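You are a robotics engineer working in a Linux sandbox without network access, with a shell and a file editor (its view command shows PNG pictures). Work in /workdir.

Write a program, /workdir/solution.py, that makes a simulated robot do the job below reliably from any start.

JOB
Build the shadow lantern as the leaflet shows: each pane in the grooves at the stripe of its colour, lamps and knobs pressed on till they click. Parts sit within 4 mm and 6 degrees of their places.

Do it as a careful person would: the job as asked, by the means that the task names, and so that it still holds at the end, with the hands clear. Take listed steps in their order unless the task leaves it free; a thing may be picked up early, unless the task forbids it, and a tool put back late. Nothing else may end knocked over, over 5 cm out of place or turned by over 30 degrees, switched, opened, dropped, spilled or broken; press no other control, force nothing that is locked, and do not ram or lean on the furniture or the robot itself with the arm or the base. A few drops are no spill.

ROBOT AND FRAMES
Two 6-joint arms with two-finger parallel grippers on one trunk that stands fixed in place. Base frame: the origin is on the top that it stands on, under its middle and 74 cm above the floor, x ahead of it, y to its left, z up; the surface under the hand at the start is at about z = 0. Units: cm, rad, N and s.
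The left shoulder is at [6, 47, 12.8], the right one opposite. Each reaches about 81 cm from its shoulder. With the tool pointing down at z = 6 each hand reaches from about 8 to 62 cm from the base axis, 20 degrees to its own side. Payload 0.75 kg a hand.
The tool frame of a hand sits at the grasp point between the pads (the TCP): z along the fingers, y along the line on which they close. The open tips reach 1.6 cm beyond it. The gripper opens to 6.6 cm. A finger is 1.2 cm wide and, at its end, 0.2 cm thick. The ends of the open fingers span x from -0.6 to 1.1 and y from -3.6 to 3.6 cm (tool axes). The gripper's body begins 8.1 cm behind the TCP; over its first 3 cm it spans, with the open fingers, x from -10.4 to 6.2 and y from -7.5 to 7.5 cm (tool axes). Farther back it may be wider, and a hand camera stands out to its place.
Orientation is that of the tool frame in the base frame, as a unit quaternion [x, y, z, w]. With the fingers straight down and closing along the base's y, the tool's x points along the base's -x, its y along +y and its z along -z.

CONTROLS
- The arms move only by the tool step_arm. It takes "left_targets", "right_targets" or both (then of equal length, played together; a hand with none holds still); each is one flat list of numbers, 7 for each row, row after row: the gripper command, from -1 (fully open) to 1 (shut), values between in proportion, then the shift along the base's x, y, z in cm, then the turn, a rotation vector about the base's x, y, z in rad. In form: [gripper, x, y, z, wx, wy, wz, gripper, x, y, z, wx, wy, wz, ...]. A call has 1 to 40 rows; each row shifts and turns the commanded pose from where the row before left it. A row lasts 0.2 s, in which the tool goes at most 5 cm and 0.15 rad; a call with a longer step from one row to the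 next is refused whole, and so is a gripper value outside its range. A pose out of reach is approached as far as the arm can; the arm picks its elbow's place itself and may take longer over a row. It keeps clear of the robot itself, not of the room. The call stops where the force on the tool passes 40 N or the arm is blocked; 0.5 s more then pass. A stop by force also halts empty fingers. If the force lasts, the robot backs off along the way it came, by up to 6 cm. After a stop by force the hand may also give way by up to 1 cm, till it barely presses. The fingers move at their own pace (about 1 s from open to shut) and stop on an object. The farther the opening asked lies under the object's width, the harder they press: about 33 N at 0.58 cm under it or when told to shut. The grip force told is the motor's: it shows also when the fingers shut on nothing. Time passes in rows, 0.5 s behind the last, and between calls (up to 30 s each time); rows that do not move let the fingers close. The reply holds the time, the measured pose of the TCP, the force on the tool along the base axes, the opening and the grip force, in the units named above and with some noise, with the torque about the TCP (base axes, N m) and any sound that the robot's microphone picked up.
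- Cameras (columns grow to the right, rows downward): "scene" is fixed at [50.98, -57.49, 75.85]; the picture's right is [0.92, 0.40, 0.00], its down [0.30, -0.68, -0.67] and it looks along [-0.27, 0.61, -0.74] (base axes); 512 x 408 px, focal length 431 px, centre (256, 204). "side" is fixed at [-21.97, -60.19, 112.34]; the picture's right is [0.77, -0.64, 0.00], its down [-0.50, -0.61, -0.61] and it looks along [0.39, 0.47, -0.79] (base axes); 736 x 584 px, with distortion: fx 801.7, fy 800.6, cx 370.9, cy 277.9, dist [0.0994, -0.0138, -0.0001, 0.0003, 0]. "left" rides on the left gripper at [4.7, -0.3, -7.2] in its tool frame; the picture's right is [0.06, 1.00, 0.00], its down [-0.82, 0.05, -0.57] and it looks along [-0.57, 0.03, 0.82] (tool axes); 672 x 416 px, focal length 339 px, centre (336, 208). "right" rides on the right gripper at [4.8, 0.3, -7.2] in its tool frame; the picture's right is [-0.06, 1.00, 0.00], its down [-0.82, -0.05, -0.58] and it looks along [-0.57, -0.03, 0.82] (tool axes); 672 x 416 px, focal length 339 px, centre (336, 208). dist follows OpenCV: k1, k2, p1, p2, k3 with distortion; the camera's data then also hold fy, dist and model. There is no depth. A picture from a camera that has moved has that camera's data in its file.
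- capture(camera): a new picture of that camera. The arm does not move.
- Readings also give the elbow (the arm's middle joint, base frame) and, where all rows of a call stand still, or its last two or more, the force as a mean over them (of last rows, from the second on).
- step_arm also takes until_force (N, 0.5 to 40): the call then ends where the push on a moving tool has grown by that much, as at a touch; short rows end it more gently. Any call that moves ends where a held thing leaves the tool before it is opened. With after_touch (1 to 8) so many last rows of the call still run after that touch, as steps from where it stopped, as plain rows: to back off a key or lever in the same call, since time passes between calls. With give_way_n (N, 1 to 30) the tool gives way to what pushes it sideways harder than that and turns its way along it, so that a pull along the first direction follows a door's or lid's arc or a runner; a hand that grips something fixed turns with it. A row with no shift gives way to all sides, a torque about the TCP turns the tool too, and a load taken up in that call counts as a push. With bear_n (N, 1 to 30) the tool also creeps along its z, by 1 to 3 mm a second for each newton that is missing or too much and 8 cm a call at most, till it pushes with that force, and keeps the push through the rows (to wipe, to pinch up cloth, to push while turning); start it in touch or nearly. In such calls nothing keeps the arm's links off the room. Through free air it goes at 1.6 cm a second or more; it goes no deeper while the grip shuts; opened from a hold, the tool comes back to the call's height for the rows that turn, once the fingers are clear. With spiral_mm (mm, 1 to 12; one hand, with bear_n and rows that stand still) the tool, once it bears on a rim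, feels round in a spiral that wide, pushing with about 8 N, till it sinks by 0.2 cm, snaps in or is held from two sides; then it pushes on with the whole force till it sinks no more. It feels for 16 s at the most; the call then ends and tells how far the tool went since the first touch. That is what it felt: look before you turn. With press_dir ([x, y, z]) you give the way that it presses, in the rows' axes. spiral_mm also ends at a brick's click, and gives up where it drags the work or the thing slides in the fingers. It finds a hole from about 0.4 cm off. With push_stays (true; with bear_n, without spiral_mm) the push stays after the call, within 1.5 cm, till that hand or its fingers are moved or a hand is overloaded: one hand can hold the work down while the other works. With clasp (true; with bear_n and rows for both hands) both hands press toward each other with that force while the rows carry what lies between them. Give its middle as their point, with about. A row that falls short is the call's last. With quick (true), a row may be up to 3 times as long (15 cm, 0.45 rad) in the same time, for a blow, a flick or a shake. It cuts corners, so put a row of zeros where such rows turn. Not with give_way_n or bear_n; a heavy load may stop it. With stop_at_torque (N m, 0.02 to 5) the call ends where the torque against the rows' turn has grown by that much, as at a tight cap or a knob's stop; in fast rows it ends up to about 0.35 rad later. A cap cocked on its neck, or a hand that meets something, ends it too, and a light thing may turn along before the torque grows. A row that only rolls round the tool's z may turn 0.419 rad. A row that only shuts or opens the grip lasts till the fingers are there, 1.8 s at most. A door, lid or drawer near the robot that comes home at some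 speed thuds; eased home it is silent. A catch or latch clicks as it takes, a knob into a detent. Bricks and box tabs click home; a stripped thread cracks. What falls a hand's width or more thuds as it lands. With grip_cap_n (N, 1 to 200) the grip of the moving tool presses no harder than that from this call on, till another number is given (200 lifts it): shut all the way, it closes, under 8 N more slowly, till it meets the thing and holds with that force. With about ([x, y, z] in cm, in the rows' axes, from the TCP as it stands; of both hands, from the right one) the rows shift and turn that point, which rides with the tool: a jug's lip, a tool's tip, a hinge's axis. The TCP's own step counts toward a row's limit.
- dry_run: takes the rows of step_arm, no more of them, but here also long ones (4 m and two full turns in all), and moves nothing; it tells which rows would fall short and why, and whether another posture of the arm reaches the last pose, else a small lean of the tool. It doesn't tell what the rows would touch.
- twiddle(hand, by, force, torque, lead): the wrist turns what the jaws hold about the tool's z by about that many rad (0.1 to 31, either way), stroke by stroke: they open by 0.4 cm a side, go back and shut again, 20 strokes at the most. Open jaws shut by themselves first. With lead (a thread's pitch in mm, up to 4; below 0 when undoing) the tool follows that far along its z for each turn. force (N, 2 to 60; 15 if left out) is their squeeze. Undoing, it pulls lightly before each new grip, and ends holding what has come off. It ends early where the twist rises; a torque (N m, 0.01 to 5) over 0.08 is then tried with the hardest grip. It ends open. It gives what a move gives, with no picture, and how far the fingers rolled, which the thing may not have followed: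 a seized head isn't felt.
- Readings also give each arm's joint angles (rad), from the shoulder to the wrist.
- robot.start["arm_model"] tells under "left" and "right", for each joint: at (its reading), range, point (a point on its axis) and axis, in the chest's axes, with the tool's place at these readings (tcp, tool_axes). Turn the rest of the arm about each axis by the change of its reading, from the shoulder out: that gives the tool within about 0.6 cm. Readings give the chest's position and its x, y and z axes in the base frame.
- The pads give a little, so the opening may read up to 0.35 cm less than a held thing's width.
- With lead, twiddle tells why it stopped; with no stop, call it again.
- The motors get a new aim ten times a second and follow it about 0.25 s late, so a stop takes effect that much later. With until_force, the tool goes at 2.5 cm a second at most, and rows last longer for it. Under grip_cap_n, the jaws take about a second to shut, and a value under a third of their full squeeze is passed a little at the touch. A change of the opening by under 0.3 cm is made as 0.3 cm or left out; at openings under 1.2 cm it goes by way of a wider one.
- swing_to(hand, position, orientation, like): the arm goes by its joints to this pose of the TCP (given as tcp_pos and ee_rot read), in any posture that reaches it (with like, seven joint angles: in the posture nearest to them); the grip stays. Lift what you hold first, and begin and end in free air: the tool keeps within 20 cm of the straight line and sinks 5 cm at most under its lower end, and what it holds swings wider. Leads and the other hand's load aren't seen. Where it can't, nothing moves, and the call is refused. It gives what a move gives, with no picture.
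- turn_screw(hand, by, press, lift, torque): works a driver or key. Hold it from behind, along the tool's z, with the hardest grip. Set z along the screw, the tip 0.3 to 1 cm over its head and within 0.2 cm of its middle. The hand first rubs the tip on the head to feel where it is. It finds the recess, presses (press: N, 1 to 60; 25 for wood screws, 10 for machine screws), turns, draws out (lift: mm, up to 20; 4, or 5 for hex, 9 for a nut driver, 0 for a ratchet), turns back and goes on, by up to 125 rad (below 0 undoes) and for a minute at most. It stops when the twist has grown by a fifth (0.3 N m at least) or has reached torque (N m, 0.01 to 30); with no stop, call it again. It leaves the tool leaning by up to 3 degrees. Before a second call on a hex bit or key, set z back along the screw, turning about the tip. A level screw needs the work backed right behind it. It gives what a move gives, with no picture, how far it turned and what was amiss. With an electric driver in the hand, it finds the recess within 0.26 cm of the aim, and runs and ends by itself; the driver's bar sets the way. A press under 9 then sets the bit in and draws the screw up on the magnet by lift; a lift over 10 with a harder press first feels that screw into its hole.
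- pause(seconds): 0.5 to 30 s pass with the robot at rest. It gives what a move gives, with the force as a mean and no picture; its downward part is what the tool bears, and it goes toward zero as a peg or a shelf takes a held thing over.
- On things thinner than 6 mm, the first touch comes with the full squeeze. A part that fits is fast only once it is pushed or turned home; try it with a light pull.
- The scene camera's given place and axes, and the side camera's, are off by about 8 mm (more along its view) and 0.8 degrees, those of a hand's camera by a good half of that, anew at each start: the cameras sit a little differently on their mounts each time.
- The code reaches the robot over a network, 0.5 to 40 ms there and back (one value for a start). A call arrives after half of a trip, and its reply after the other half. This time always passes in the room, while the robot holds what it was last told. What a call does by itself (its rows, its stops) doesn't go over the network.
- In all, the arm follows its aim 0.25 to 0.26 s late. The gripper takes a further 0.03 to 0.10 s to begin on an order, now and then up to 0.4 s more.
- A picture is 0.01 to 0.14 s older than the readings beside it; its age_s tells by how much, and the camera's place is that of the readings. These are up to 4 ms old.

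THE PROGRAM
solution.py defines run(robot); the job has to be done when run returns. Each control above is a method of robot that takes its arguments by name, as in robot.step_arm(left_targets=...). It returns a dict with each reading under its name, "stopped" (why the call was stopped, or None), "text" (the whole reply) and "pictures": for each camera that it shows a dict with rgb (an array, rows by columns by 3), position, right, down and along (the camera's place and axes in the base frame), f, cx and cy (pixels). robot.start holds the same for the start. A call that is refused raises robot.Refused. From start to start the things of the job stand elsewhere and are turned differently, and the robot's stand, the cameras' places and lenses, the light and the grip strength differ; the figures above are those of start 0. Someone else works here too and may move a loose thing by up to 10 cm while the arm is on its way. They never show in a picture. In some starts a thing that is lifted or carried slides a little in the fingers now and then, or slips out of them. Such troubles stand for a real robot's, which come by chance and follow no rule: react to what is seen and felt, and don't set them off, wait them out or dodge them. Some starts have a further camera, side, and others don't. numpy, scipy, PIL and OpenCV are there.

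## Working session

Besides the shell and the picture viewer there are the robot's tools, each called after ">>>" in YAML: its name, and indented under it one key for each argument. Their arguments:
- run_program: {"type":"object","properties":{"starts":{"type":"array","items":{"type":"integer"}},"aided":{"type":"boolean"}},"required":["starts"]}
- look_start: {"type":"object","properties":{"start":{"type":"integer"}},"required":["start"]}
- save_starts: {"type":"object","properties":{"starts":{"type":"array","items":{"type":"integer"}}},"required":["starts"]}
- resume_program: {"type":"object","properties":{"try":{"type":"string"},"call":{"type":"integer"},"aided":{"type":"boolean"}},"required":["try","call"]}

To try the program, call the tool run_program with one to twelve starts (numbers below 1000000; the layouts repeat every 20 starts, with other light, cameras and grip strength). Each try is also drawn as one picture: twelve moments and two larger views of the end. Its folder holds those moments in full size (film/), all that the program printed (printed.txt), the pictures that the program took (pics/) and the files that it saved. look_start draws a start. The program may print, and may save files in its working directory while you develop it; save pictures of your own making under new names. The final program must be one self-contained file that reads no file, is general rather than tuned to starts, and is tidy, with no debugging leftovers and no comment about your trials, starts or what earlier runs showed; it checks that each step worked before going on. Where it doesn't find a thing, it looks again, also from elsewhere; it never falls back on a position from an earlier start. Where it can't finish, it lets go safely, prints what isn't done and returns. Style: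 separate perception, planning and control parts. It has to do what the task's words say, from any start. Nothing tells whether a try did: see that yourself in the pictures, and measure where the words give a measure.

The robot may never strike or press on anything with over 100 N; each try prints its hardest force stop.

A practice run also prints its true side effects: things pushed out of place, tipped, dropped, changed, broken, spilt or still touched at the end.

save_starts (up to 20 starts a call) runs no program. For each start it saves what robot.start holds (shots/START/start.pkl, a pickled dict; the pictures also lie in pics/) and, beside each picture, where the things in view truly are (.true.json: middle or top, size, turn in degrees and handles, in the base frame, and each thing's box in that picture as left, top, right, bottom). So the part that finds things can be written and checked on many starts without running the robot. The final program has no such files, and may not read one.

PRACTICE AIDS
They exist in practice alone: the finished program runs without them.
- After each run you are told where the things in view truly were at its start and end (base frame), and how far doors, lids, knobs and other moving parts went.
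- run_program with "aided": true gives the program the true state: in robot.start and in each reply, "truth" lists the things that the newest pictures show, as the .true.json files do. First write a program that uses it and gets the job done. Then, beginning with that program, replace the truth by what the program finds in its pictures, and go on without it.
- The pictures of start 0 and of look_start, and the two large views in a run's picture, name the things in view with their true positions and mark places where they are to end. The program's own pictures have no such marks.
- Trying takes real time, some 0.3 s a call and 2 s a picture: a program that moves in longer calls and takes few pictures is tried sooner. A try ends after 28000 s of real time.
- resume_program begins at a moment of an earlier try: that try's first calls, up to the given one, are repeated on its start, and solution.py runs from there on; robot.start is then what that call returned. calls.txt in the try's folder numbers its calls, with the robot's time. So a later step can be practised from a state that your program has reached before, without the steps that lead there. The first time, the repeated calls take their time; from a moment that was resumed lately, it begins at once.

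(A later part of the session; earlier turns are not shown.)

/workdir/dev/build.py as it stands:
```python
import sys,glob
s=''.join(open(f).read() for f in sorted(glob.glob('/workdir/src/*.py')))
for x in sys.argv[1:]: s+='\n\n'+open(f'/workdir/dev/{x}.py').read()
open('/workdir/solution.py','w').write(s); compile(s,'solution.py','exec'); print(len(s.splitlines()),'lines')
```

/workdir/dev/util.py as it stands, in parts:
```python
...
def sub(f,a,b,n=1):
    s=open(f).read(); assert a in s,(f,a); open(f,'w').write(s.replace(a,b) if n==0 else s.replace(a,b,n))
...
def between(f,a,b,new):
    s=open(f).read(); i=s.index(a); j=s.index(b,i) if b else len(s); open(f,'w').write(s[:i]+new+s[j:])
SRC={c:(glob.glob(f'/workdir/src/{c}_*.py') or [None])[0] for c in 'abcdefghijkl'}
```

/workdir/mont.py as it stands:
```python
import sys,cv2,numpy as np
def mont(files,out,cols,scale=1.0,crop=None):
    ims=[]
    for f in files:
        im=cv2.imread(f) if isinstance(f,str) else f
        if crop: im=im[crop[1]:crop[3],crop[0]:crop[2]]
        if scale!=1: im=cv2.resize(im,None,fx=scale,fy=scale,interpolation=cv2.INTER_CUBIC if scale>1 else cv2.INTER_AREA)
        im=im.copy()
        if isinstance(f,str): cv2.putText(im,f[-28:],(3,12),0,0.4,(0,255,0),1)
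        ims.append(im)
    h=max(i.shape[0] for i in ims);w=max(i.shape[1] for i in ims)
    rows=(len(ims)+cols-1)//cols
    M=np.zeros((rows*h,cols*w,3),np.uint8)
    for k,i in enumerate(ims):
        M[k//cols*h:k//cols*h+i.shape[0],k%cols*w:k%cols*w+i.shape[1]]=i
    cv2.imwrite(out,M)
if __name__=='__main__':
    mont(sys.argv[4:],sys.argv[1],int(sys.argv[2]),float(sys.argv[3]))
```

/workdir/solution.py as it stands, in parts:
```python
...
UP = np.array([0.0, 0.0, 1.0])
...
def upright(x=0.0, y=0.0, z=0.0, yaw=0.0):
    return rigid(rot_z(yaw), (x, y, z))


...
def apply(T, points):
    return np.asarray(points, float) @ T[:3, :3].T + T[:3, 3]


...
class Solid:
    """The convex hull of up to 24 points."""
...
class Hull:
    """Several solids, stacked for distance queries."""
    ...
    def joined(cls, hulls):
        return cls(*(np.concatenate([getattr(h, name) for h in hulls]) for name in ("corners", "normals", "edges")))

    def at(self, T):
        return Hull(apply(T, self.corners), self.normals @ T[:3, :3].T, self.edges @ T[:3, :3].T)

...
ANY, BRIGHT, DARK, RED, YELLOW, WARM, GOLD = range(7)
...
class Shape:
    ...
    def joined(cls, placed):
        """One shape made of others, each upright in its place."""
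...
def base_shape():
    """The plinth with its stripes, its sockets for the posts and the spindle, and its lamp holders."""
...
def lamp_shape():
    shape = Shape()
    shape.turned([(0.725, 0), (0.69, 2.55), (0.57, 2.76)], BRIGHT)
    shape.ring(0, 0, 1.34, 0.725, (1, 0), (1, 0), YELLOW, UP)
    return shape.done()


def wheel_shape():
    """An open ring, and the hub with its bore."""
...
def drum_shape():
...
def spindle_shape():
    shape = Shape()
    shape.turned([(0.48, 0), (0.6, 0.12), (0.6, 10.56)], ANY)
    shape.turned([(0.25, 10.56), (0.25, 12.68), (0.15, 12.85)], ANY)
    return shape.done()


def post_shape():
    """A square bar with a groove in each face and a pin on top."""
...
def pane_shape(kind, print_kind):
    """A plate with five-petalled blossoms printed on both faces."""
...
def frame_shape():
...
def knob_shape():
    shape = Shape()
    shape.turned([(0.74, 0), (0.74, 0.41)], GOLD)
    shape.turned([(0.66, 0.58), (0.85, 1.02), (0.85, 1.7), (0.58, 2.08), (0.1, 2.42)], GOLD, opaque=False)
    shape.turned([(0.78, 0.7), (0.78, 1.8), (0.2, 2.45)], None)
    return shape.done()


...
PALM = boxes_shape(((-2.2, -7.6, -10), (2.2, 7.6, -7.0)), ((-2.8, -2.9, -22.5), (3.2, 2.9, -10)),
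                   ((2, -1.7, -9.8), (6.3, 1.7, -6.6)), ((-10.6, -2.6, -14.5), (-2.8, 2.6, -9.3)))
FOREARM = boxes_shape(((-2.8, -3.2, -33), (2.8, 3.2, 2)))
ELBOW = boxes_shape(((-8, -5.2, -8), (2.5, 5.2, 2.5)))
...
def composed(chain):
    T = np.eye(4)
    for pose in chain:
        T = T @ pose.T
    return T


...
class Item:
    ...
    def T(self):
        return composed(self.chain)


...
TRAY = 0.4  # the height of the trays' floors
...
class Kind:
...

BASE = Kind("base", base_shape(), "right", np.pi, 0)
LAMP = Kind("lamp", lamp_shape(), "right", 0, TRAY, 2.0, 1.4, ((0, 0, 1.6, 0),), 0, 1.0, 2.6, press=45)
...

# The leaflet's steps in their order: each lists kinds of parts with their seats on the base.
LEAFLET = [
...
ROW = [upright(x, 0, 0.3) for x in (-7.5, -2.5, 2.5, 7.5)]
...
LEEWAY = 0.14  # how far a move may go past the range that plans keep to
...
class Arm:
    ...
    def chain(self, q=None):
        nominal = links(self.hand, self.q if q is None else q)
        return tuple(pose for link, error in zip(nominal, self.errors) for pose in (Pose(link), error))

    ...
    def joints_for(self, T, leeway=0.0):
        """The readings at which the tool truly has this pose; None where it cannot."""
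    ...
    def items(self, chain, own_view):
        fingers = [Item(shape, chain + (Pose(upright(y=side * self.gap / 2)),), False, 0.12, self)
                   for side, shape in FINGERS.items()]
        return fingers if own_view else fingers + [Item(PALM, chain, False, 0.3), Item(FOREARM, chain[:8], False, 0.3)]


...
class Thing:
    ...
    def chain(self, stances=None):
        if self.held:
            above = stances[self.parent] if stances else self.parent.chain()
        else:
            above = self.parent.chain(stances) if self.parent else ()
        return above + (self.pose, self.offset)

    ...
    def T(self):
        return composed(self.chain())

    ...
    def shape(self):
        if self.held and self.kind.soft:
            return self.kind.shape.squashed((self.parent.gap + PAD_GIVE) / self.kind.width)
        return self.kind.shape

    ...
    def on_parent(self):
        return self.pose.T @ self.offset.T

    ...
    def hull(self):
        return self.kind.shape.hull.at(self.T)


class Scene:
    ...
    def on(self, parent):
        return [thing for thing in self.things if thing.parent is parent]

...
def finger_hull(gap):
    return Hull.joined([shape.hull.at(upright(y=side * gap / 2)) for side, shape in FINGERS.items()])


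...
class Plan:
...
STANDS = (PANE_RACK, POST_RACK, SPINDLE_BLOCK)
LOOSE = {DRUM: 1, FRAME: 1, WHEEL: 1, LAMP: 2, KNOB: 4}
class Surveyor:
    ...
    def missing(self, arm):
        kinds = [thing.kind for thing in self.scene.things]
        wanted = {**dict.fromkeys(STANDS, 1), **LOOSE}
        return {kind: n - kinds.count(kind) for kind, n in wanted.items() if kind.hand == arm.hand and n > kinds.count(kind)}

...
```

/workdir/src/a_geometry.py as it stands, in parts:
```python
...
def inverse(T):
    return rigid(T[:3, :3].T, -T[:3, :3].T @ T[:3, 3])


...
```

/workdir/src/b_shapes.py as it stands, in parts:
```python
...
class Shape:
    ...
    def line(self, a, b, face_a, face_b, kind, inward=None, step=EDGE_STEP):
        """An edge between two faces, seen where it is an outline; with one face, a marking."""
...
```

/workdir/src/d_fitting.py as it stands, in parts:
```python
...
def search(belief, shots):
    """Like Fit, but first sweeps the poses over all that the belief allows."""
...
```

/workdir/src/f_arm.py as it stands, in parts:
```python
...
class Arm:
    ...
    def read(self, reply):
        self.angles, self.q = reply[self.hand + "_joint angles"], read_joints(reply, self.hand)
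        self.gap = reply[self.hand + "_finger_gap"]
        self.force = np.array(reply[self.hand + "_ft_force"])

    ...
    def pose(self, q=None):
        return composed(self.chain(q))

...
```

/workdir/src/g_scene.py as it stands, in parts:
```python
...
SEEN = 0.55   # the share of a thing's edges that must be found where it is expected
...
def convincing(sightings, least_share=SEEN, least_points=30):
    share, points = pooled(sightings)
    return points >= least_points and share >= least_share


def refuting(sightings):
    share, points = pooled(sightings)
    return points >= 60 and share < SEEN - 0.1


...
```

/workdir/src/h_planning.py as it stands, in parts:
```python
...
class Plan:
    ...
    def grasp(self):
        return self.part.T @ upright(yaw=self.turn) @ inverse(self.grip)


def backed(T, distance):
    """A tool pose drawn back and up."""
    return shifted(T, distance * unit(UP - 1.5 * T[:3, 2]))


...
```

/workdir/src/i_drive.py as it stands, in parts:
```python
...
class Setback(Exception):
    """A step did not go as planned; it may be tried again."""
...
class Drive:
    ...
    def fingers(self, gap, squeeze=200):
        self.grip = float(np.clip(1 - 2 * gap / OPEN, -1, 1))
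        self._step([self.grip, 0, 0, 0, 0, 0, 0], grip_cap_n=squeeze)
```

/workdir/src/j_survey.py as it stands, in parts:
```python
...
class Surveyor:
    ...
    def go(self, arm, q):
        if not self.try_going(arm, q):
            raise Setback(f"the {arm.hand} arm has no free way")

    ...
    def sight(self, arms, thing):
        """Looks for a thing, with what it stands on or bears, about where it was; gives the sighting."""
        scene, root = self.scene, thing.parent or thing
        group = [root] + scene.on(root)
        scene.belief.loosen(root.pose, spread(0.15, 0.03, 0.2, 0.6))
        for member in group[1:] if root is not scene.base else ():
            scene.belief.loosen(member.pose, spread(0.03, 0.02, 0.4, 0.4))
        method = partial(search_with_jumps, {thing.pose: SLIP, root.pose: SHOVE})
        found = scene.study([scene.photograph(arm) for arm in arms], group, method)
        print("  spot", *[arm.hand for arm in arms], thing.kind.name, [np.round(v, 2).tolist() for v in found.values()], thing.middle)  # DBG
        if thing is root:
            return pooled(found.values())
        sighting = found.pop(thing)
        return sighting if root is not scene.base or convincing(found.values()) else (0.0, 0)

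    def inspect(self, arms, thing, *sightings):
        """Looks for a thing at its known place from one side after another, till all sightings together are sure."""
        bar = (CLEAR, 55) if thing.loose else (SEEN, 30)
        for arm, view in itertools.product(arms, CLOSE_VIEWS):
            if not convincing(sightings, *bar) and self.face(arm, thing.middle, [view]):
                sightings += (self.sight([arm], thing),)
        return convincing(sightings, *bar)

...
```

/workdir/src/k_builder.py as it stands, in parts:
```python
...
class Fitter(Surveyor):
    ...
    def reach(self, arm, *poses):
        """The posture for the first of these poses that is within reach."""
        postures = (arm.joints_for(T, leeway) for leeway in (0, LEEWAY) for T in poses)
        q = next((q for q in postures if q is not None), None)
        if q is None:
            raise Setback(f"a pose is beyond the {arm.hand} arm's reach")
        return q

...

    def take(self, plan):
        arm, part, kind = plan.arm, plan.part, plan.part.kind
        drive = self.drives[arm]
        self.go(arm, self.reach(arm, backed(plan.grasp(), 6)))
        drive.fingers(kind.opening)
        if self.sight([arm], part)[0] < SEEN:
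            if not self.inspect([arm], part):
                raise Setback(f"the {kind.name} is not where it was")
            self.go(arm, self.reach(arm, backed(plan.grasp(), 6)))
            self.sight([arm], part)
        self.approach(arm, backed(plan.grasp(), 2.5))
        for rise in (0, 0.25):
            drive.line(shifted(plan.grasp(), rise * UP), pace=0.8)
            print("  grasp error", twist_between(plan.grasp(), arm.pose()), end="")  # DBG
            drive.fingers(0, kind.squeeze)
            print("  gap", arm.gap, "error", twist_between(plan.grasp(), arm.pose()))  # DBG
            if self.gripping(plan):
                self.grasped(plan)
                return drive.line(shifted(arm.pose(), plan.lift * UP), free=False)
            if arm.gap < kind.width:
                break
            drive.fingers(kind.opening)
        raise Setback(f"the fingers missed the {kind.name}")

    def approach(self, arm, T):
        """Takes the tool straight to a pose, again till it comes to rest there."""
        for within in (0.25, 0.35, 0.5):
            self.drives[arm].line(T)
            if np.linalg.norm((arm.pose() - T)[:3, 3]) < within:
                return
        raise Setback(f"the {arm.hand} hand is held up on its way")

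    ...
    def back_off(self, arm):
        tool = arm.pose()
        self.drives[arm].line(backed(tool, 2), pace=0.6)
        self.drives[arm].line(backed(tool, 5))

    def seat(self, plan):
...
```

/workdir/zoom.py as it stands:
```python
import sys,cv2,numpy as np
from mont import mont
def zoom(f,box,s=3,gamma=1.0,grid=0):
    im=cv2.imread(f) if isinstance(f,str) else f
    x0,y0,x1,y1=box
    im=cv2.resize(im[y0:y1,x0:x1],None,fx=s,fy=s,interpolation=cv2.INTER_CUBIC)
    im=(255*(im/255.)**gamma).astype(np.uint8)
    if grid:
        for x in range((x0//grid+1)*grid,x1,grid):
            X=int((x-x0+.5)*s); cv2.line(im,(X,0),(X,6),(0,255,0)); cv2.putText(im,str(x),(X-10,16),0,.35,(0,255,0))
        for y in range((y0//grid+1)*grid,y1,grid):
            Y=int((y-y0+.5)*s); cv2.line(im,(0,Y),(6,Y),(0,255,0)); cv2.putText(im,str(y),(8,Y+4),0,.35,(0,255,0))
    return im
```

```bash
cd /workdir && sed -n 443,486p runs/035_start635/out.txt | cut -c1-240; echo .....;  sed -n 440,484p runs/035_start637/out.txt | cut -c1-200
```

```text
!! FAULT base [-2.1  5.7  0. ] call 692
knob left tilt 0 cost 1.3 [ 4.91 -4.91 14.22]
  spot left knob [[0.83, 42.0]] [24.579 26.123  1.614]
  grasp error [ 0.01   0.009  0.038 -0.002  0.001 -0.001]  gap 1.52 error [-0.022 -0.037  0.026  0.     0.     0.002]
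      jump! 57/49      jump 23/44      jump 9/43      jump 24/43      jump 8/39      jump 15/31      jump -7/26      jump 0/25      jump 5/22      jump -1/16      jump -5/16      jump 6/16      jump -0/13      jump -3/8  spot right base [[0
Setback: the base is not where it was.
!! the base is not where it was call 701
      jump 0/59  spot right base [[1.0, 171.0], [0.0, 0.0], [0.95, 19.0], [1.0, 10.0], [1.0, 107.0], [1.0, 6.0], [0.0, 0.0], [0.84, 71.0], [0.0, 0.0], [0.0, 0.0], [0.64, 61.0], [1.0, 12.0], [0.71, 22.0], [0.95, 86.0], [0.78, 258.0], [0.68, 
  look left [[0.71, 28.0]] doubt 0.778 grip [ 0.08   0.011  0.062  0.    -0.081  0.   ] off [-134.2  259.4   83.9 -547.6 -237.3 -335.8]
      jump -0/42  spot right base [[0.99, 134.0], [0.75, 4.0], [0.75, 8.0], [0.0, 0.0], [1.0, 64.0], [1.0, 4.0], [0.0, 0.0], [0.85, 28.0], [0.0, 0.0], [0.0, 0.0], [1.0, 71.0], [1.0, 6.0], [1.0, 7.0], [0.75, 92.0], [0.8, 126.0], [0.93, 21.0]
      jump 5/9  look left [[0.56, 29.0], [1.0, 40.0], [0.0, 0.0]] doubt 0.222 grip [ 0.042  0.006  0.017 -0.003 -0.092 -0.   ] off [ 2.1 -0.8 10.7  2.  -2.3  0.5]
      jump 6/9  look left [[0.53, 29.0], [1.0, 42.0], [0.0, 0.0]] doubt 0.213 grip [ 0.042  0.006  0.017 -0.003 -0.092 -0.   ] off [ 0.9 -0.1  8.2  3.7 -0.6  1.1]
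  look right [[1.0, 19.0], [0.0, 0.0], [1.0, 72.0]] doubt 0.123 grip [ 0.041  0.006  0.019 -0.003 -0.091 -0.   ] off [ 0.9 -0.4  9.6  3.6  1.4 -0.3]
  look right [[0.85, 13.0], [0.0, 0.0], [0.9, 10.0]] doubt 0.069 grip [ 0.042  0.006  0.015 -0.003 -0.09  -0.   ] off [ 1.1 -0.9 10.5  4.7  3.6 -0.7]
  == over call 720 clock 1479.4 true [([18.6, 25.8, 1.7], [0.4, 2.9], -90.0, 0)] mine [24.645 -0.275 17.652] base [([19.3, -4.7, 1.9], -96.0)] [19.069 -4.546 -0.11 ] drag [ 2. 18. 10.  2.  5.  7.]
   peck 0 [-0. -0.]    hover [ 0.4  0.5 -0.9]
      sink 0.22 [ 0.5  0.5 -1.6  2.  -2.4  4. ] F 0.7
      sink 0.46 [-0.  -0.2 -4.  -1.7  1.3 -2.1] F 0.6
      sink 0.70 [ 0.2 -0.4 -7.  -5.7 -1.2  4.6] F 0.1
      sink 1.12 [ 0.4 -0.7 -8.3 -6.3 -2.6 -2.4] F -0.6
      sink 1.33 [  0.7  -1.  -12.2  -5.9  -3.    3.2] F 6.3
      sink 1.53 [  0.6  -0.7 -12.2  -9.1  -3.9  -1.5] F 7.6
    push 10 [  0.9  -1.3 -12.2 -13.5  -5.6  -1.4] F [-1.2  2.9  6. ]
    push 15 [  0.9  -1.3 -12.4 -13.   -5.4  -1.4] F [-2.2  4.7  9.7]
      text ['heard: snap']
    push 20 [  0.7  -1.5 -13.3 -11.7  -4.7  -1.8] F [ 1.4 -2.3 19.4]
Setback: a straight move is beyond the left arm's reach.
!! a straight move is beyond the left arm's reach call 733
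Setback: a straight move is beyond the left arm's reach.
!! a straight move is beyond the left arm's reach call 736
      jump 0/60  spot right base [[1.0, 171.0], [0.0, 0.0], [1.0, 18.0], [1.0, 10.0], [1.0, 107.0], [0.86, 7.0], [0.0, 0.0], [0.83, 71.0], [0.0, 0.0], [0.0, 0.0], [0.66, 58.0], [0.0, 0.0], [0.73, 22.0], [0.96, 85.0], [0.79, 255.0], [0.79, 3
      jump -1/36  spot right knob [[0.87, 28.0], [0.0, 0.0], [0.78, 23.0], [0.57, 29.0], [0.0, 0.0], [1.0, 5.0], [0.65, 33.0], [0.87, 115.0], [0.0, 0.0], [0.0, 0.0], [0.0, 0.0], [0.0, 0.0], [0.62, 13.0], [0.0, 0.0], [0.7, 181.0], [0.78, 9.0
      jump -2/28  spot right knob [[0.0, 0.0], [0.89, 26.0], [0.8, 28.0], [0.0, 0.0], [0.0, 0.0], [1.0, 5.0], [0.0, 0.0], [0.82, 67.0], [0.0, 0.0], [0.0, 0.0], [0.0, 0.0], [0.0, 0.0], [1.0, 6.0], [0.0, 0.0], [0.77, 172.0], [0.85, 27.0], [0.
      jump 1/81  spot left right knob [[0.98, 251.0], [1.0, 5.0], [0.96, 69.0], [0.73, 15.0], [0.96, 70.0], [1.0, 8.0], [0.0, 0.0], [0.72, 58.0], [0.0, 0.0], [0.0, 0.0], [0.73, 109.0], [0.99, 68.0], [0.78, 126.0], [0.76, 92.0], [0.85, 251.0
  confirm [ 0.77 35.  ] [ 0.013 -0.     0.03  -0.     0.    -0.   ]
  == done call 751 clock 1536.2 true [([18.6, 25.8, 1.7], [0.4, 2.9], -90.0, 0)] mine [24.545 -0.274 15.377] base [([19.3, -4.7, 1.9], -96.0)] [19.102 -4.588 -0.096] drag [ 3. 18. 11.  2.  6.  5.]
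knob left tilt 0 cost 1.3 [ 4.91  4.91 14.22]
  spot left knob [[0.81, 43.0]] [18.583 26.143  1.604]
  grasp error [-0.077 -0.146  0.018 -0.     0.001  0.006]  gap 1.52 error [-0.099 -0.141 -0.049 -0.    -0.002  0.006]
      jump 1/43  spot right base [[0.99, 136.0], [0.0, 0.0], [0.69, 9.0], [0.0, 0.0], [1.0, 64.0], [1.0, 4.0], [0.0, 0.0], [0.92, 28.0], [0.0, 0.0], [0.0, 0.0], [1.0, 72.0], [0.0, 0.0], [0.67, 6.0], [0.75, 91.0], [0.8, 126.0], [0.9, 21.0], 
  look left [[0.83, 27.0], [1.0, 135.0], [0.87, 23.0]] doubt 0.092 grip [ 0.021  0.015 -0.059 -0.002  0.008  0.   ] off [ 0.8 -0.2 20.1  4.3 -1.8  3.2]
  look left [[0.77, 27.0], [1.0, 134.0], [0.86, 22.0]] doubt 0.081 grip [ 0.018  0.012 -0.053 -0.003  0.01   0.   ] off [ 0.4 -0.9  7.5  2.1 -1.3 -1.2]
  look right [[0.95, 19.0], [0.0, 0.0], [1.0, 12.0]] doubt 0.048 grip [ 0.024  0.011 -0.066 -0.003  0.01   0.   ] off [ 0.2 -1.1  8.   4.4 -1.4 -1.6]
  == over call 767 clock 1569.7 true [([14.9, 0.6, 17.5], [16.2, 18.8], -106.0, 0)] mine [14.756  0.77  17.436] base [([19.3, -4.7, 1.9], -96.0)] [19.073 -4.505 -0.104] drag [ 2. 18. 11.  2.  4.  3.]
.....
  confirm [ 0.85 64.  ] [ 0.021  0.014  0.014 -0.     0.     0.   ]
  == done call 682 clock 1370.5 true [([13.4, 31.0, 1.7], [0.4, 2.9], -90.0, 0)] mine [12.857 -4.475 15.421] base [([16.1, 0.5, 1.9], -83.0)] [17.115  0.974 -0.053] drag [ 1. 15.  6.  2.  2.  2.]
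!! FAULT knob [-5.4  2.   0. ] call 682
knob left tilt 0 cost 1.3 [ 4.91 -4.91 14.22]
      jump -4/10  spot left knob [[0.0, 44.0]] [15.058 28.861  1.607]
      jump 3/9  spot left knob [[0.23, 27.0]] [15.058 28.861  1.607]
  spot left knob [[1.0, 29.0]] [15.145 29.197  1.604]
  spot left knob [[1.0, 21.0]] [15.113 29.542  1.589]
  spot left knob [[0.82, 38.0]] [15.009 29.658  1.591]
  grasp error [-0.042 -0.013 -0.057 -0.002 -0.     0.001]  gap 1.4 error [-0.177 -0.06  -0.1   -0.001 -0.007  0.001]
  spot right base [[0.97, 119.0], [1.0, 63.0], [0.0, 0.0], [0.88, 8.0], [0.0, 0.0], [0.75, 4.0], [0.0, 0.0], [0.79, 35.0], [0.0, 0.0], [0.0, 0.0], [0.91, 73.0], [0.67, 6.0], [0.83, 6.0], [0.97, 73.0],
      jump! 10/9      jump 7/14  look left [[0.96, 26.0], [1.0, 79.0], [1.0, 39.0]] doubt 0.124 grip [ 0.188  0.005 -0.576  0.001 -0.001 -0.   ] off [ 1.4 10.2 14.6 39.1 -5.   8.5]
  look left [[1.0, 27.0], [1.0, 58.0], [0.89, 37.0]] doubt 0.098 grip [ 0.194  0.006 -0.585  0.001 -0.002 -0.   ] off [-1.7  1.4 10.6  2.7  1.7 -5. ]
  look right [[0.45, 11.0], [0.0, 0.0], [0.64, 14.0]] doubt 0.106 grip [ 0.194  0.006 -0.585  0.001 -0.002 -0.   ] off [-1.   0.6 11.2  1.3  1.8 -4. ]
  no way right [ 1.384 -0.29   2.097 -0.21   0.508  0.16 ] [ 1.61  -0.076  1.926 -0.814  0.685  1.03 ]
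  look right [[0.67, 9.0], [0.0, 0.0], [0.73, 15.0]] doubt 0.081 grip [ 0.192  0.007 -0.583  0.001 -0.002 -0.   ] off [-0.7  0.3 11.8  1.3  1.9 -3.8]
  look right [[0.92, 13.0], [0.0, 0.0], [0.67, 15.0]] doubt 0.069 grip [ 0.21   0.005 -0.607  0.    -0.006 -0.   ] off [-0.9  0.7 12.8 -6.3 -2.9 -3.4]
  == over call 710 clock 1441.3 true [([20.3, 6.1, 17.9], [16.6, 19.2], -85.0, 1)] mine [21.738  5.973 17.968] base [([16.1, 0.5, 1.9], -83.0)] [17.397  0.448 -0.012] drag [ 3. 14.  9.  1.  7.  1.]
   peck 0 [-0. -0.]    hover [ 1.2 -0.3 -1. ]    hover [ 0.1 -0.3 -0.5]
      sink 0.22 [ 0.  -0.6 -1.3 -3.  -1.5 -0.3] F -1.4
      sink 0.43 [-0.  -1.4 -5.  -2.4  1.5 -1.6] F -0.7
      sink 0.80 [ 0.1 -0.1 -6.9 -1.7 -0.3 -3.6] F -0.4
      sink 1.11 [ -0.   -0.8 -10.3  -2.7  -0.3   1.1] F 3.9
      sink 1.53 [  0.8  -2.6 -10.6 -10.9  -2.8   1.8] F 8.1
    push 10 [  0.7  -2.4 -10.6 -10.7  -2.7   1.7] F [-1.4  1.2  8.1]
    push 15 [  1.2  -2.1 -10.8  -9.2  -6.4   0.2] F [ 0.5 -1.  11.2]
      text ['heard: snap']
    push 20 [  0.7  -1.4 -11.7  -3.6  -3.8   0.7] F [-1.3  2.6 14.7]
      jump 2/66  spot left right knob [[1.0, 44.0], [1.0, 13.0], [0.71, 41.0], [0.96, 68.0], [0.88, 8.0], [0.79, 14.0], [0.77, 33.0], [0.73, 178.0], [0.0, 0.0], [0.0, 0.0], [0.0, 0.0], [0.78, 26.0], [
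  confirm [ 0.9 65. ] [-0.007  0.021 -0.003 -0.    -0.     0.   ]
  == done call 726 clock 1462.5 true [([20.4, 5.9, 15.5], [14.2, 16.7], -85.0, 0)] mine [21.894  5.85  15.445] base [([16.1, 0.5, 1.9], -83.0)] [17.464  0.462  0.008] drag [ 2. 13.  6.  1.  2.  1.]
knob left tilt 0 cost 1.4 [ 4.91  4.91 14.22]
      jump -1/10  spot left knob [[0.09, 43.0]] [14.571 31.489  1.588]
      jump 0/9  spot left knob [[0.16, 27.0]] [14.571 31.489  1.588]
      jump 1/8  spot left knob [[0.1, 24.0]] [14.571 31.489  1.588]
Setback: the knob is not where it was.
!! the knob is not where it was call 735
      jump 2/64  spot left base [[1.0, 201.0], [0.88, 19.0], [1.0, 11.0], [1.0, 109.0], [0.0, 0.0], [1.0, 8.0], [0.0, 0.0], [0.75, 72.0], [0.0, 0.0], [0.0, 0.0], [0.0, 0.0], [0.88, 121.0], [0.88, 56.0
      jump -1/8  spot left knob [[0.17, 24.0]] [14.571 31.489  1.588]
    knob [20.6 26.4] [  0.94 124.  ]
    knob [22.4 25.2] [ 0.93 42.  ]
    knob [22.1 25.5] [  0.76 131.  ]
    relocate knob [  0.94 177.  ] [20.998 26.133  2.028] 1
knob left tilt 0 cost 0.7 [ 4.91  4.91 14.22]
  spot left knob [[0.91, 46.0]] [21.033 26.115  1.896]
```

```bash
cd /workdir && dev/p - <<'EOF'
import glob,re,numpy as np
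rows=[]
for f in sorted(glob.glob('runs/03[0-5]_start*/out.txt')):
    L=open(f).read().split('\n')
    for i,l in enumerate(L[:-1]):
        m=re.search(r'spot (?:left|right) (post|red pane|yellow pane|spindle) (\[\[.*?\]\])',l)
        if m and L[i+1].startswith('  grasp error'):
            a=np.array(eval(m.group(2)))
            k=a[1:,1].argmax()+1 if len(a)>1 else 0
            o=np.delete(a,k,0)
            rows.append(((o[:,0]@o[:,1])/max(o[:,1].sum(),1),o[:,1].sum(),(a[:,0]@a[:,1])/a[:,1].sum(),f[5:17],m.group(1),m.group(2)))
rows.sort()
print(len(rows))
for r in rows[:22]: print('%.2f %3d all %.2f'%r[:3],*r[3:])
EOF
grep -n "def sub" -A8 dev/util.py; cat dev/p
```

```text
349
0.00   0 all 0.97 033_start615 post [[0.97, 119.0]]
0.00   0 all 0.98 032_start510 post [[0.0, 0.0], [0.98, 105.0], [0.0, 0.0], [0.0, 0.0]]
0.00   0 all 0.99 032_start505 post [[0.0, 0.0], [0.99, 104.0], [0.0, 0.0], [0.0, 0.0]]
0.32 319 all 0.35 035_start633 yellow pane [[0.79, 19.0], [0.08, 103.0], [0.23, 80.0], [0.53, 117.0], [0.39, 154.0]]
0.33  37 all 0.76 033_start615 post [[0.33, 37.0], [0.92, 100.0], [0.0, 0.0]]
0.52 113 all 0.36 033_start606 yellow pane [[0.42, 68.0], [0.19, 101.0], [0.67, 45.0]]
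0.55  67 all 0.72 033_start615 post [[0.55, 67.0], [0.88, 74.0]]
0.56  23 all 0.80 030_start410 spindle [[0.56, 23.0], [0.9, 58.0]]
0.60  25 all 0.78 030_start416 spindle [[0.6, 25.0], [0.86, 59.0]]
0.72  25 all 0.79 032_start517 spindle [[0.72, 25.0], [0.82, 62.0]]
0.76  25 all 0.91 030_start417 spindle [[0.76, 25.0], [0.97, 59.0]]
0.76 294 all 0.79 033_start615 post [[0.8, 38.0], [0.32, 24.0], [0.97, 74.0], [0.72, 158.0], [0.85, 179.0]]
0.77 169 all 0.87 035_start631 post [[0.63, 96.0], [0.97, 155.0], [0.96, 73.0]]
0.81  16 all 0.86 034_start706 spindle [[0.81, 16.0], [0.88, 58.0]]
0.83   6 all 0.96 034_start705 post [[0.83, 6.0], [0.97, 128.0], [0.0, 0.0], [0.0, 0.0]]
0.84  13 all 0.97 034_start707 post [[1.0, 8.0], [0.98, 133.0], [0.58, 5.0], [0.0, 0.0]]
0.84  24 all 0.84 035_start635 spindle [[0.84, 24.0], [0.84, 56.0]]
0.85  24 all 0.93 034_start709 spindle [[0.85, 24.0], [0.96, 60.0]]
0.86  24 all 0.85 030_start418 spindle [[0.86, 24.0], [0.84, 56.0]]
0.86  26 all 0.91 034_start700 spindle [[0.86, 26.0], [0.93, 60.0]]
0.87 130 all 0.91 035_start630 post [[0.5, 4.0], [0.87, 39.0], [0.9, 60.0], [0.96, 95.0], [0.85, 27.0]]
0.87 259 all 0.87 034_start700 red pane [[1.0, 18.0], [0.65, 73.0], [0.87, 139.0], [0.95, 127.0], [0.97, 41.0]]
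14:def sub(f,a,b,n=1):
15-    s=open(f).read(); assert a in s,(f,a); open(f,'w').write(s.replace(a,b) if n==0 else s.replace(a,b,n))
16-def overlay(shot,fit,s=2,box=None,gamma=.7,hull=False):
17-    im=cv2.resize(shot.rgb[...,::-1].astype(np.uint8),None,fx=s,fy=s,interpolation=cv2.INTER_CUBIC); im=(255*(im/255.)**gamma).astype(np.uint8)
18-    for c in (fit.contours if hasattr(fit,'contours') else fit):
19-        if c.shot is not shot: continue
20-        T=shot.placed[c.item]; px=shot.pixels(c.points@T[:3,:3].T+T[:3,3])
21-        for u,h in zip(px,c.hits()):
22-            cv2.circle(im,(int((u[0]+.5)*s*8-4),int((u[1]+.5)*s*8-4)),7,(0,255,0) if h>.3 else (255,0,255),-1,cv2.LINE_AA,3)
#!/bin/bash
cd /workdir; export OMP_NUM_THREADS=1 OPENBLAS_NUM_THREADS=1 PYTHONPATH=$PYTHONPATH:/workdir/dev; exec python3 "$@"
```

```bash
cd /workdir && cp -r src src_old6 && dev/p - <<'EOF'
from util import *
sub(SRC['j'],'''        sighting = found.pop(thing)
        return sighting if root is not scene.base or convincing(found.values()) else (0.0, 0)
''','''        sighting = found.pop(thing)
        borne_out = convincing(found.values()) if root is scene.base else not refuting(found.values())
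        return sighting if borne_out else (0.0, 0)
''')
sub(SRC['k'],'''    def take(self, plan):
        arm, part, kind = plan.arm, plan.part, plan.part.kind
        drive = self.drives[arm]
        self.go(arm, self.reach(arm, backed(plan.grasp(), 6)))
        drive.fingers(kind.opening)
        if self.sight([arm], part)[0] < SEEN:
            if not self.inspect([arm], part):
                raise Setback(f"the {kind.name} is not where it was")
            self.go(arm, self.reach(arm, backed(plan.grasp(), 6)))
            self.sight([arm], part)
        self.approach(arm, backed(plan.grasp(), 2.5))
''','''    def line_up(self, plan):
        """Brings the open hand before the part, anew if that turns out to stand elsewhere."""
        arm, part, seen = plan.arm, plan.part, False
        for _ in range(3):
            self.go(arm, self.reach(arm, backed(plan.grasp(), 6)))
            self.drives[arm].fingers(part.kind.opening)
            expected = inverse(arm.pose()) @ part.T
            if self.sight([arm], part)[0] < SEEN and not seen:
                if not self.inspect([arm], part):
                    break
            elif np.linalg.norm((arm.pose() @ expected - part.T)[:2, 3]) < 0.8:
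                return
            else: print("  line up again", (arm.pose() @ expected - part.T)[:3, 3])  # DBG
            seen = True
        raise Setback(f"the {part.kind.name} is not where it was")

    def take(self, plan):
        arm, kind, drive = plan.arm, plan.part.kind, self.drives[plan.arm]
        self.line_up(plan)
        self.approach(arm, backed(plan.grasp(), 2.5))
''')
sub(SRC['k'],'''        tool = arm.pose()
        self.drives[arm].line(backed(tool, 2), pace=0.6)
        self.drives[arm].line(backed(tool, 5))
''','''        """Draws the open fingers off a part, and then as far back as the arm reaches."""
        tool = arm.pose()
        self.drives[arm].line(backed(tool, 2), pace=0.6)
        self.drives[arm].line(arm.pose(self.reach(arm, *(backed(tool, way) for way in (5, 4, 3, 2)))))
''')
EOF
dev/p dev/final.py && awk 'length>120 {print FILENAME": "FNR": "length": "$0}' src/*.py | grep -v '# DBG$' | cut -c1-260
```

```text
2295 lines
undefined x top
undefined y top
undefined side top
undefined k top
undefined ring top
undefined lean top
undefined z top
unused local name genexpr
unused local around turned
unused local inward _detours
unused local side _waypoints
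unused local chance _waypoints
unused local scale _waypoints
unused local spaces plans_for
unused local wide plans_for
unused local narrow plans_for
unused local retreat plan_move
unused local chain misgiving
unused local cov misgiving
unused local way seek
unused local kinds missing
unused local turn scan
long lines 15
src/e_kit.py: 76: 132: DRUM = Kind("drum", drum_shape(), "right", 0, TRAY, 2.0, 5.8, ((0, 0, 5.2, 0),), 6.4, 2.18, 9.6, squeeze=8, soft=True, host=SPINDLE)
src/e_kit.py: 77: 126: WHEEL = Kind("vane wheel", wheel_shape(), "right", 0, 1.2, 2.0, 5.6, ((0, 0, 0.75, 0),), 0, 1.4, 3.0, squeeze=8, host=SPINDLE)
src/e_kit.py: 78: 128: POST = Kind("post", post_shape(), "left", np.pi / 2, 0.7, 3.2, 1.76, ((0, 0, 11.2, 0), (0, 0, 11.9, 0)), 0, 1.71, 3.4, span=0.9)
src/e_kit.py: 80: 144: RED_PANE = Kind("red pane", pane_shape(RED, BRIGHT), "right", np.pi, 0.7, 3.4, 0.3, PANE_PINCHES, 0, 10.9, 14.2, perch=2.9, span=4.3, host=POST)
src/e_kit.py: 117: 125: PANE_RACK = Stand("pane rack", block_shape(9, 5.4, 2.2), "right", np.pi, (RED_PANE, YELLOW_PANE), ROW, pane_shape(WARM, ANY))
src/e_kit.py: 119: 134: SPINDLE_BLOCK = Stand("spindle block", block_shape(1.39, 1.39, 2.05), "right", np.pi / 2, (SPINDLE,), [upright(z=0.3)], SPINDLE.shape)
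src/h_planning.py: 11: 121: MAST = Solid([(x + lean, y, z) for x, y in itertools.product((-3.5, 3.5), repeat=2) for lean, z in ((0, 12), (-19, 70))])
src/h_planning.py: 23: 124:     return Solid([(x, y, z) for y in (-45, 45) for x, z in ((foot, 0), (foot + 14.4, 32), (foot + 30, 32), (foot + 30, 0))])
src/h_planning.py: 45: 122:         return Hull.joined([finger_hull(arm.gap), PALM.hull] + [t.kind.shape.hull.at(t.on_parent) for t in scene.on(arm)])
src/h_planning.py: 50: 128:         return Hull.joined([hand.at(composed(chain)), FOREARM.hull.at(composed(chain[:8])), ELBOW.hull.at(composed(chain[:6]))])
src/h_planning.py: 68: 143:         yield [end + (side * swing, 0, -lift, 0, 0, 0) for end in (start, goal) for swing in (0, 0.25, 0.5, 0.75) for lift in (0.2, 0.45, 0.7)]
src/h_planning.py: 194: 129:                 yield Plan(arm, part, turns[np.argmin(taking)], pinch, seat @ upright(yaw=turns[np.argmin(placing)]), lift, cost)
src/h_planning.py: 216: 131:         guides = np.array([apply(host.on_parent, (T[2, 3] + kind.tip - host.on_parent[2, 3]) * UP) for host in hosts]) @ (1, 1j, 0)
src/j_survey.py: 135: 125:         return {kind: n - kinds.count(kind) for kind, n in wanted.items() if kind.hand == arm.hand and n > kinds.count(kind)}
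src/l_job.py: 162: 127:                 persist(partial(self.install, kind, seat), partial(self.regroup, kind), f"the {kind.name} could not be seated")
```

```bash
cd /workdir && dev/p - <<'EOF'
from util import *
sub(SRC['k'],'''        tool = arm.pose()
        self.drives[arm].line(backed(tool, 2), pace=0.6)
        self.drives[arm].line(arm.pose(self.reach(arm, *(backed(tool, way) for way in (5, 4, 3, 2)))))
''','''        near, *far = (backed(arm.pose(), way) for way in (2, 5, 4, 3))
        self.drives[arm].line(near, pace=0.6)
        self.drives[arm].line(next((T for T in far if arm.joints_for(T, LEEWAY) is not None), near))
''')
between(SRC['e'],'BASE = Kind("base"','# The leaflet\'s steps','''BASE = Kind("base", base_shape(), "right", period=np.pi, rest=0)
LAMP = Kind("lamp", lamp_shape(), "right", period=0, rest=TRAY, lift=2.0, width=1.4,
            pinches=((0, 0, 1.6, 0),), entry=1.0, clear=2.6, press=45)
SPINDLE = Kind("spindle", spindle_shape(), "right", period=0, rest=0.7, lift=3.2, width=1.2,
               pinches=((0, 0, 9.4, 0),), entry=1.72, clear=6.2)
DRUM = Kind("drum", drum_shape(), "right", period=0, rest=TRAY, lift=2.0, width=5.8,
            pinches=((0, 0, 5.2, 0),), tip=6.4, entry=2.18, clear=9.6, squeeze=8, soft=True, host=SPINDLE)
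WHEEL = Kind("vane wheel", wheel_shape(), "right", period=0, rest=1.2, lift=2.0, width=5.6,
             pinches=((0, 0, 0.75, 0),), entry=1.4, clear=3.0, squeeze=8, host=SPINDLE)
POST = Kind("post", post_shape(), "left", period=np.pi / 2, rest=0.7, lift=3.2, width=1.76,
            pinches=((0, 0, 11.2, 0), (0, 0, 11.9, 0)), entry=1.71, clear=3.4, span=0.9)
RED_PANE = Kind("red pane", pane_shape(RED, BRIGHT), "right", period=np.pi, rest=0.7, lift=3.4, width=0.3,
                pinches=tuple((0, y, 9.6, np.pi / 2) for y in (0, 1.5, -1.5)),
                entry=10.9, clear=14.2, perch=2.9, span=4.3, host=POST)
YELLOW_PANE = replace(RED_PANE, name="yellow pane", shape=pane_shape(YELLOW, DARK))
FRAME = Kind("top frame", frame_shape(), "left", period=np.pi / 2, rest=1.15, lift=2.5, width=2.16,
             pinches=tuple((x, 0, 0.5, np.pi / 2) for x in (-4.98, 4.98)), entry=2.03, clear=3.5, span=6.9, host=POST)
KNOB = Kind("knob", knob_shape(), "left", period=0, rest=TRAY, lift=3.5, width=1.7,
            pinches=((0, 0, 1.35, 0),), entry=1.28, clear=2.7, press=45, host=POST)

''')
sub(SRC['e'],'np.pi, (RED_PANE, YELLOW_PANE), ROW, pane_shape(WARM, ANY))','np.pi,\n                  (RED_PANE, YELLOW_PANE), ROW, pane_shape(WARM, ANY))')
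sub(SRC['e'],'np.pi / 2, (SPINDLE,), [upright(z=0.3)], SPINDLE.shape)','np.pi / 2,\n                      (SPINDLE,), [upright(z=0.3)], SPINDLE.shape)')
h=SRC['h']
sub(h,'repeat=2) for lean, z in ((0, 12), (-19, 70))])','repeat=2)\n              for lean, z in ((0, 12), (-19, 70))])')
sub(h,'    return Solid([(x, y, z) for y in (-45, 45) for x, z in ((foot, 0), (foot + 14.4, 32), (foot + 30, 32), (foot + 30, 0))])',
      '    return Solid([(foot + x, y, z) for y in (-45, 45) for x, z in ((0, 0), (14.4, 32), (30, 32), (30, 0))])')
sub(h,'        return Hull.joined([finger_hull(arm.gap), PALM.hull] + [t.kind.shape.hull.at(t.on_parent) for t in scene.on(arm)])',
      '        load = [part.kind.shape.hull.at(part.on_parent) for part in scene.on(arm)]\n        return Hull.joined([finger_hull(arm.gap), PALM.hull] + load)')
sub(h,'        return Hull.joined([hand.at(composed(chain)), FOREARM.hull.at(composed(chain[:8])), ELBOW.hull.at(composed(chain[:6]))])',
      '        return Hull.joined([hand.at(composed(chain)), FOREARM.hull.at(composed(chain[:8])),\n                            ELBOW.hull.at(composed(chain[:6]))])')
sub(h,'for end in (start, goal) for swing in (0, 0.25, 0.5, 0.75) for lift in (0.2, 0.45, 0.7)]','for end in (start, goal)\n               for swing in (0, 0.25, 0.5, 0.75) for lift in (0.2, 0.45, 0.7)]')
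sub(h,'                yield Plan(arm, part, turns[np.argmin(taking)], pinch, seat @ upright(yaw=turns[np.argmin(placing)]), lift, cost)',
      '                turned_seat = seat @ upright(yaw=turns[np.argmin(placing)])\n                yield Plan(arm, part, turns[np.argmin(taking)], pinch, turned_seat, lift, cost)')
sub(h,'        guides = np.array([apply(host.on_parent, (T[2, 3] + kind.tip - host.on_parent[2, 3]) * UP) for host in hosts]) @ (1, 1j, 0)',
      '        level = T[2, 3] + kind.tip\n        guides = np.array([apply(host.on_parent, (level - host.on_parent[2, 3]) * UP) for host in hosts]) @ (1, 1j, 0)')
sub(SRC['j'],'''        wanted = {**dict.fromkeys(STANDS, 1), **LOOSE}
        return {kind: n - kinds.count(kind) for kind, n in wanted.items() if kind.hand == arm.hand and n > kinds.count(kind)}''',
'''        lacking = {kind: count - kinds.count(kind) for kind, count in {**dict.fromkeys(STANDS, 1), **LOOSE}.items()}
        return {kind: count for kind, count in lacking.items() if kind.hand == arm.hand and count > 0}''')
sub(SRC['l'],'partial(self.regroup, kind), f"the {kind.name} could not be seated")','partial(self.regroup, kind),\n                        f"the {kind.name} could not be seated")')
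EOF
dev/p dev/final.py | tail -1; head -12 solution.py; grep -n -E 'print\(|DBG|ALT|open\(|truth' solution.py
dev/p - <<'EOF'
# the kinds must be the same as before the tidy-up
import glob,dataclasses
def load(d):
    g={}; exec(''.join(open(f).read() for f in sorted(glob.glob(d+'/*.py'))),g); return g
a,b=load('/workdir/src_old6'),load('/workdir/src')
for n in 'BASE LAMP SPINDLE DRUM WHEEL POST RED_PANE YELLOW_PANE FRAME KNOB'.split():
    for f in dataclasses.fields(a[n]):
        x,y=getattr(a[n],f.name),getattr(b[n],f.name)
        if f.name=='shape': assert (x.rows==y.rows).all()
        elif f.name=='host': assert getattr(x,'name',None)==getattr(y,'name',None)
        else: assert x==y,(n,f.name,x,y)
print('same kinds')
EOF
```

```text
long lines 0
import copy
import heapq
import itertools
from contextlib import contextmanager
from dataclasses import dataclass, field, replace
from functools import lru_cache, partial

import cv2
import numpy as np
from scipy.spatial import ConvexHull
from scipy.spatial.transform import Rotation

2156:            print(f"Setback: {setback}.")
2292:                print(f"Setback: {setback}.")
2304:            print(f"Not finished: {setback}. Still to be seated: {', '.join(left)}.")
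2306:            print("The lantern is built.")
same kinds
```

```bash
cd /workdir && dev/p - <<'EOF'
from util import *
sub(SRC['a'],'import copy\n','''"""Builds the shadow lantern in the leaflet's order.

Perception fits the edges of the kit's parts to the hand cameras' pictures, together with the errors of both arms.
Planning chooses grasps, free routes and viewpoints. Control lowers each part into its seat after the other hand's
camera has measured it there, presses lamps and knobs till they click, and checks each step before the next.
"""

import copy
''')
EOF
python3 dev/build.py harness x_fault
```

```text
2434 lines
```

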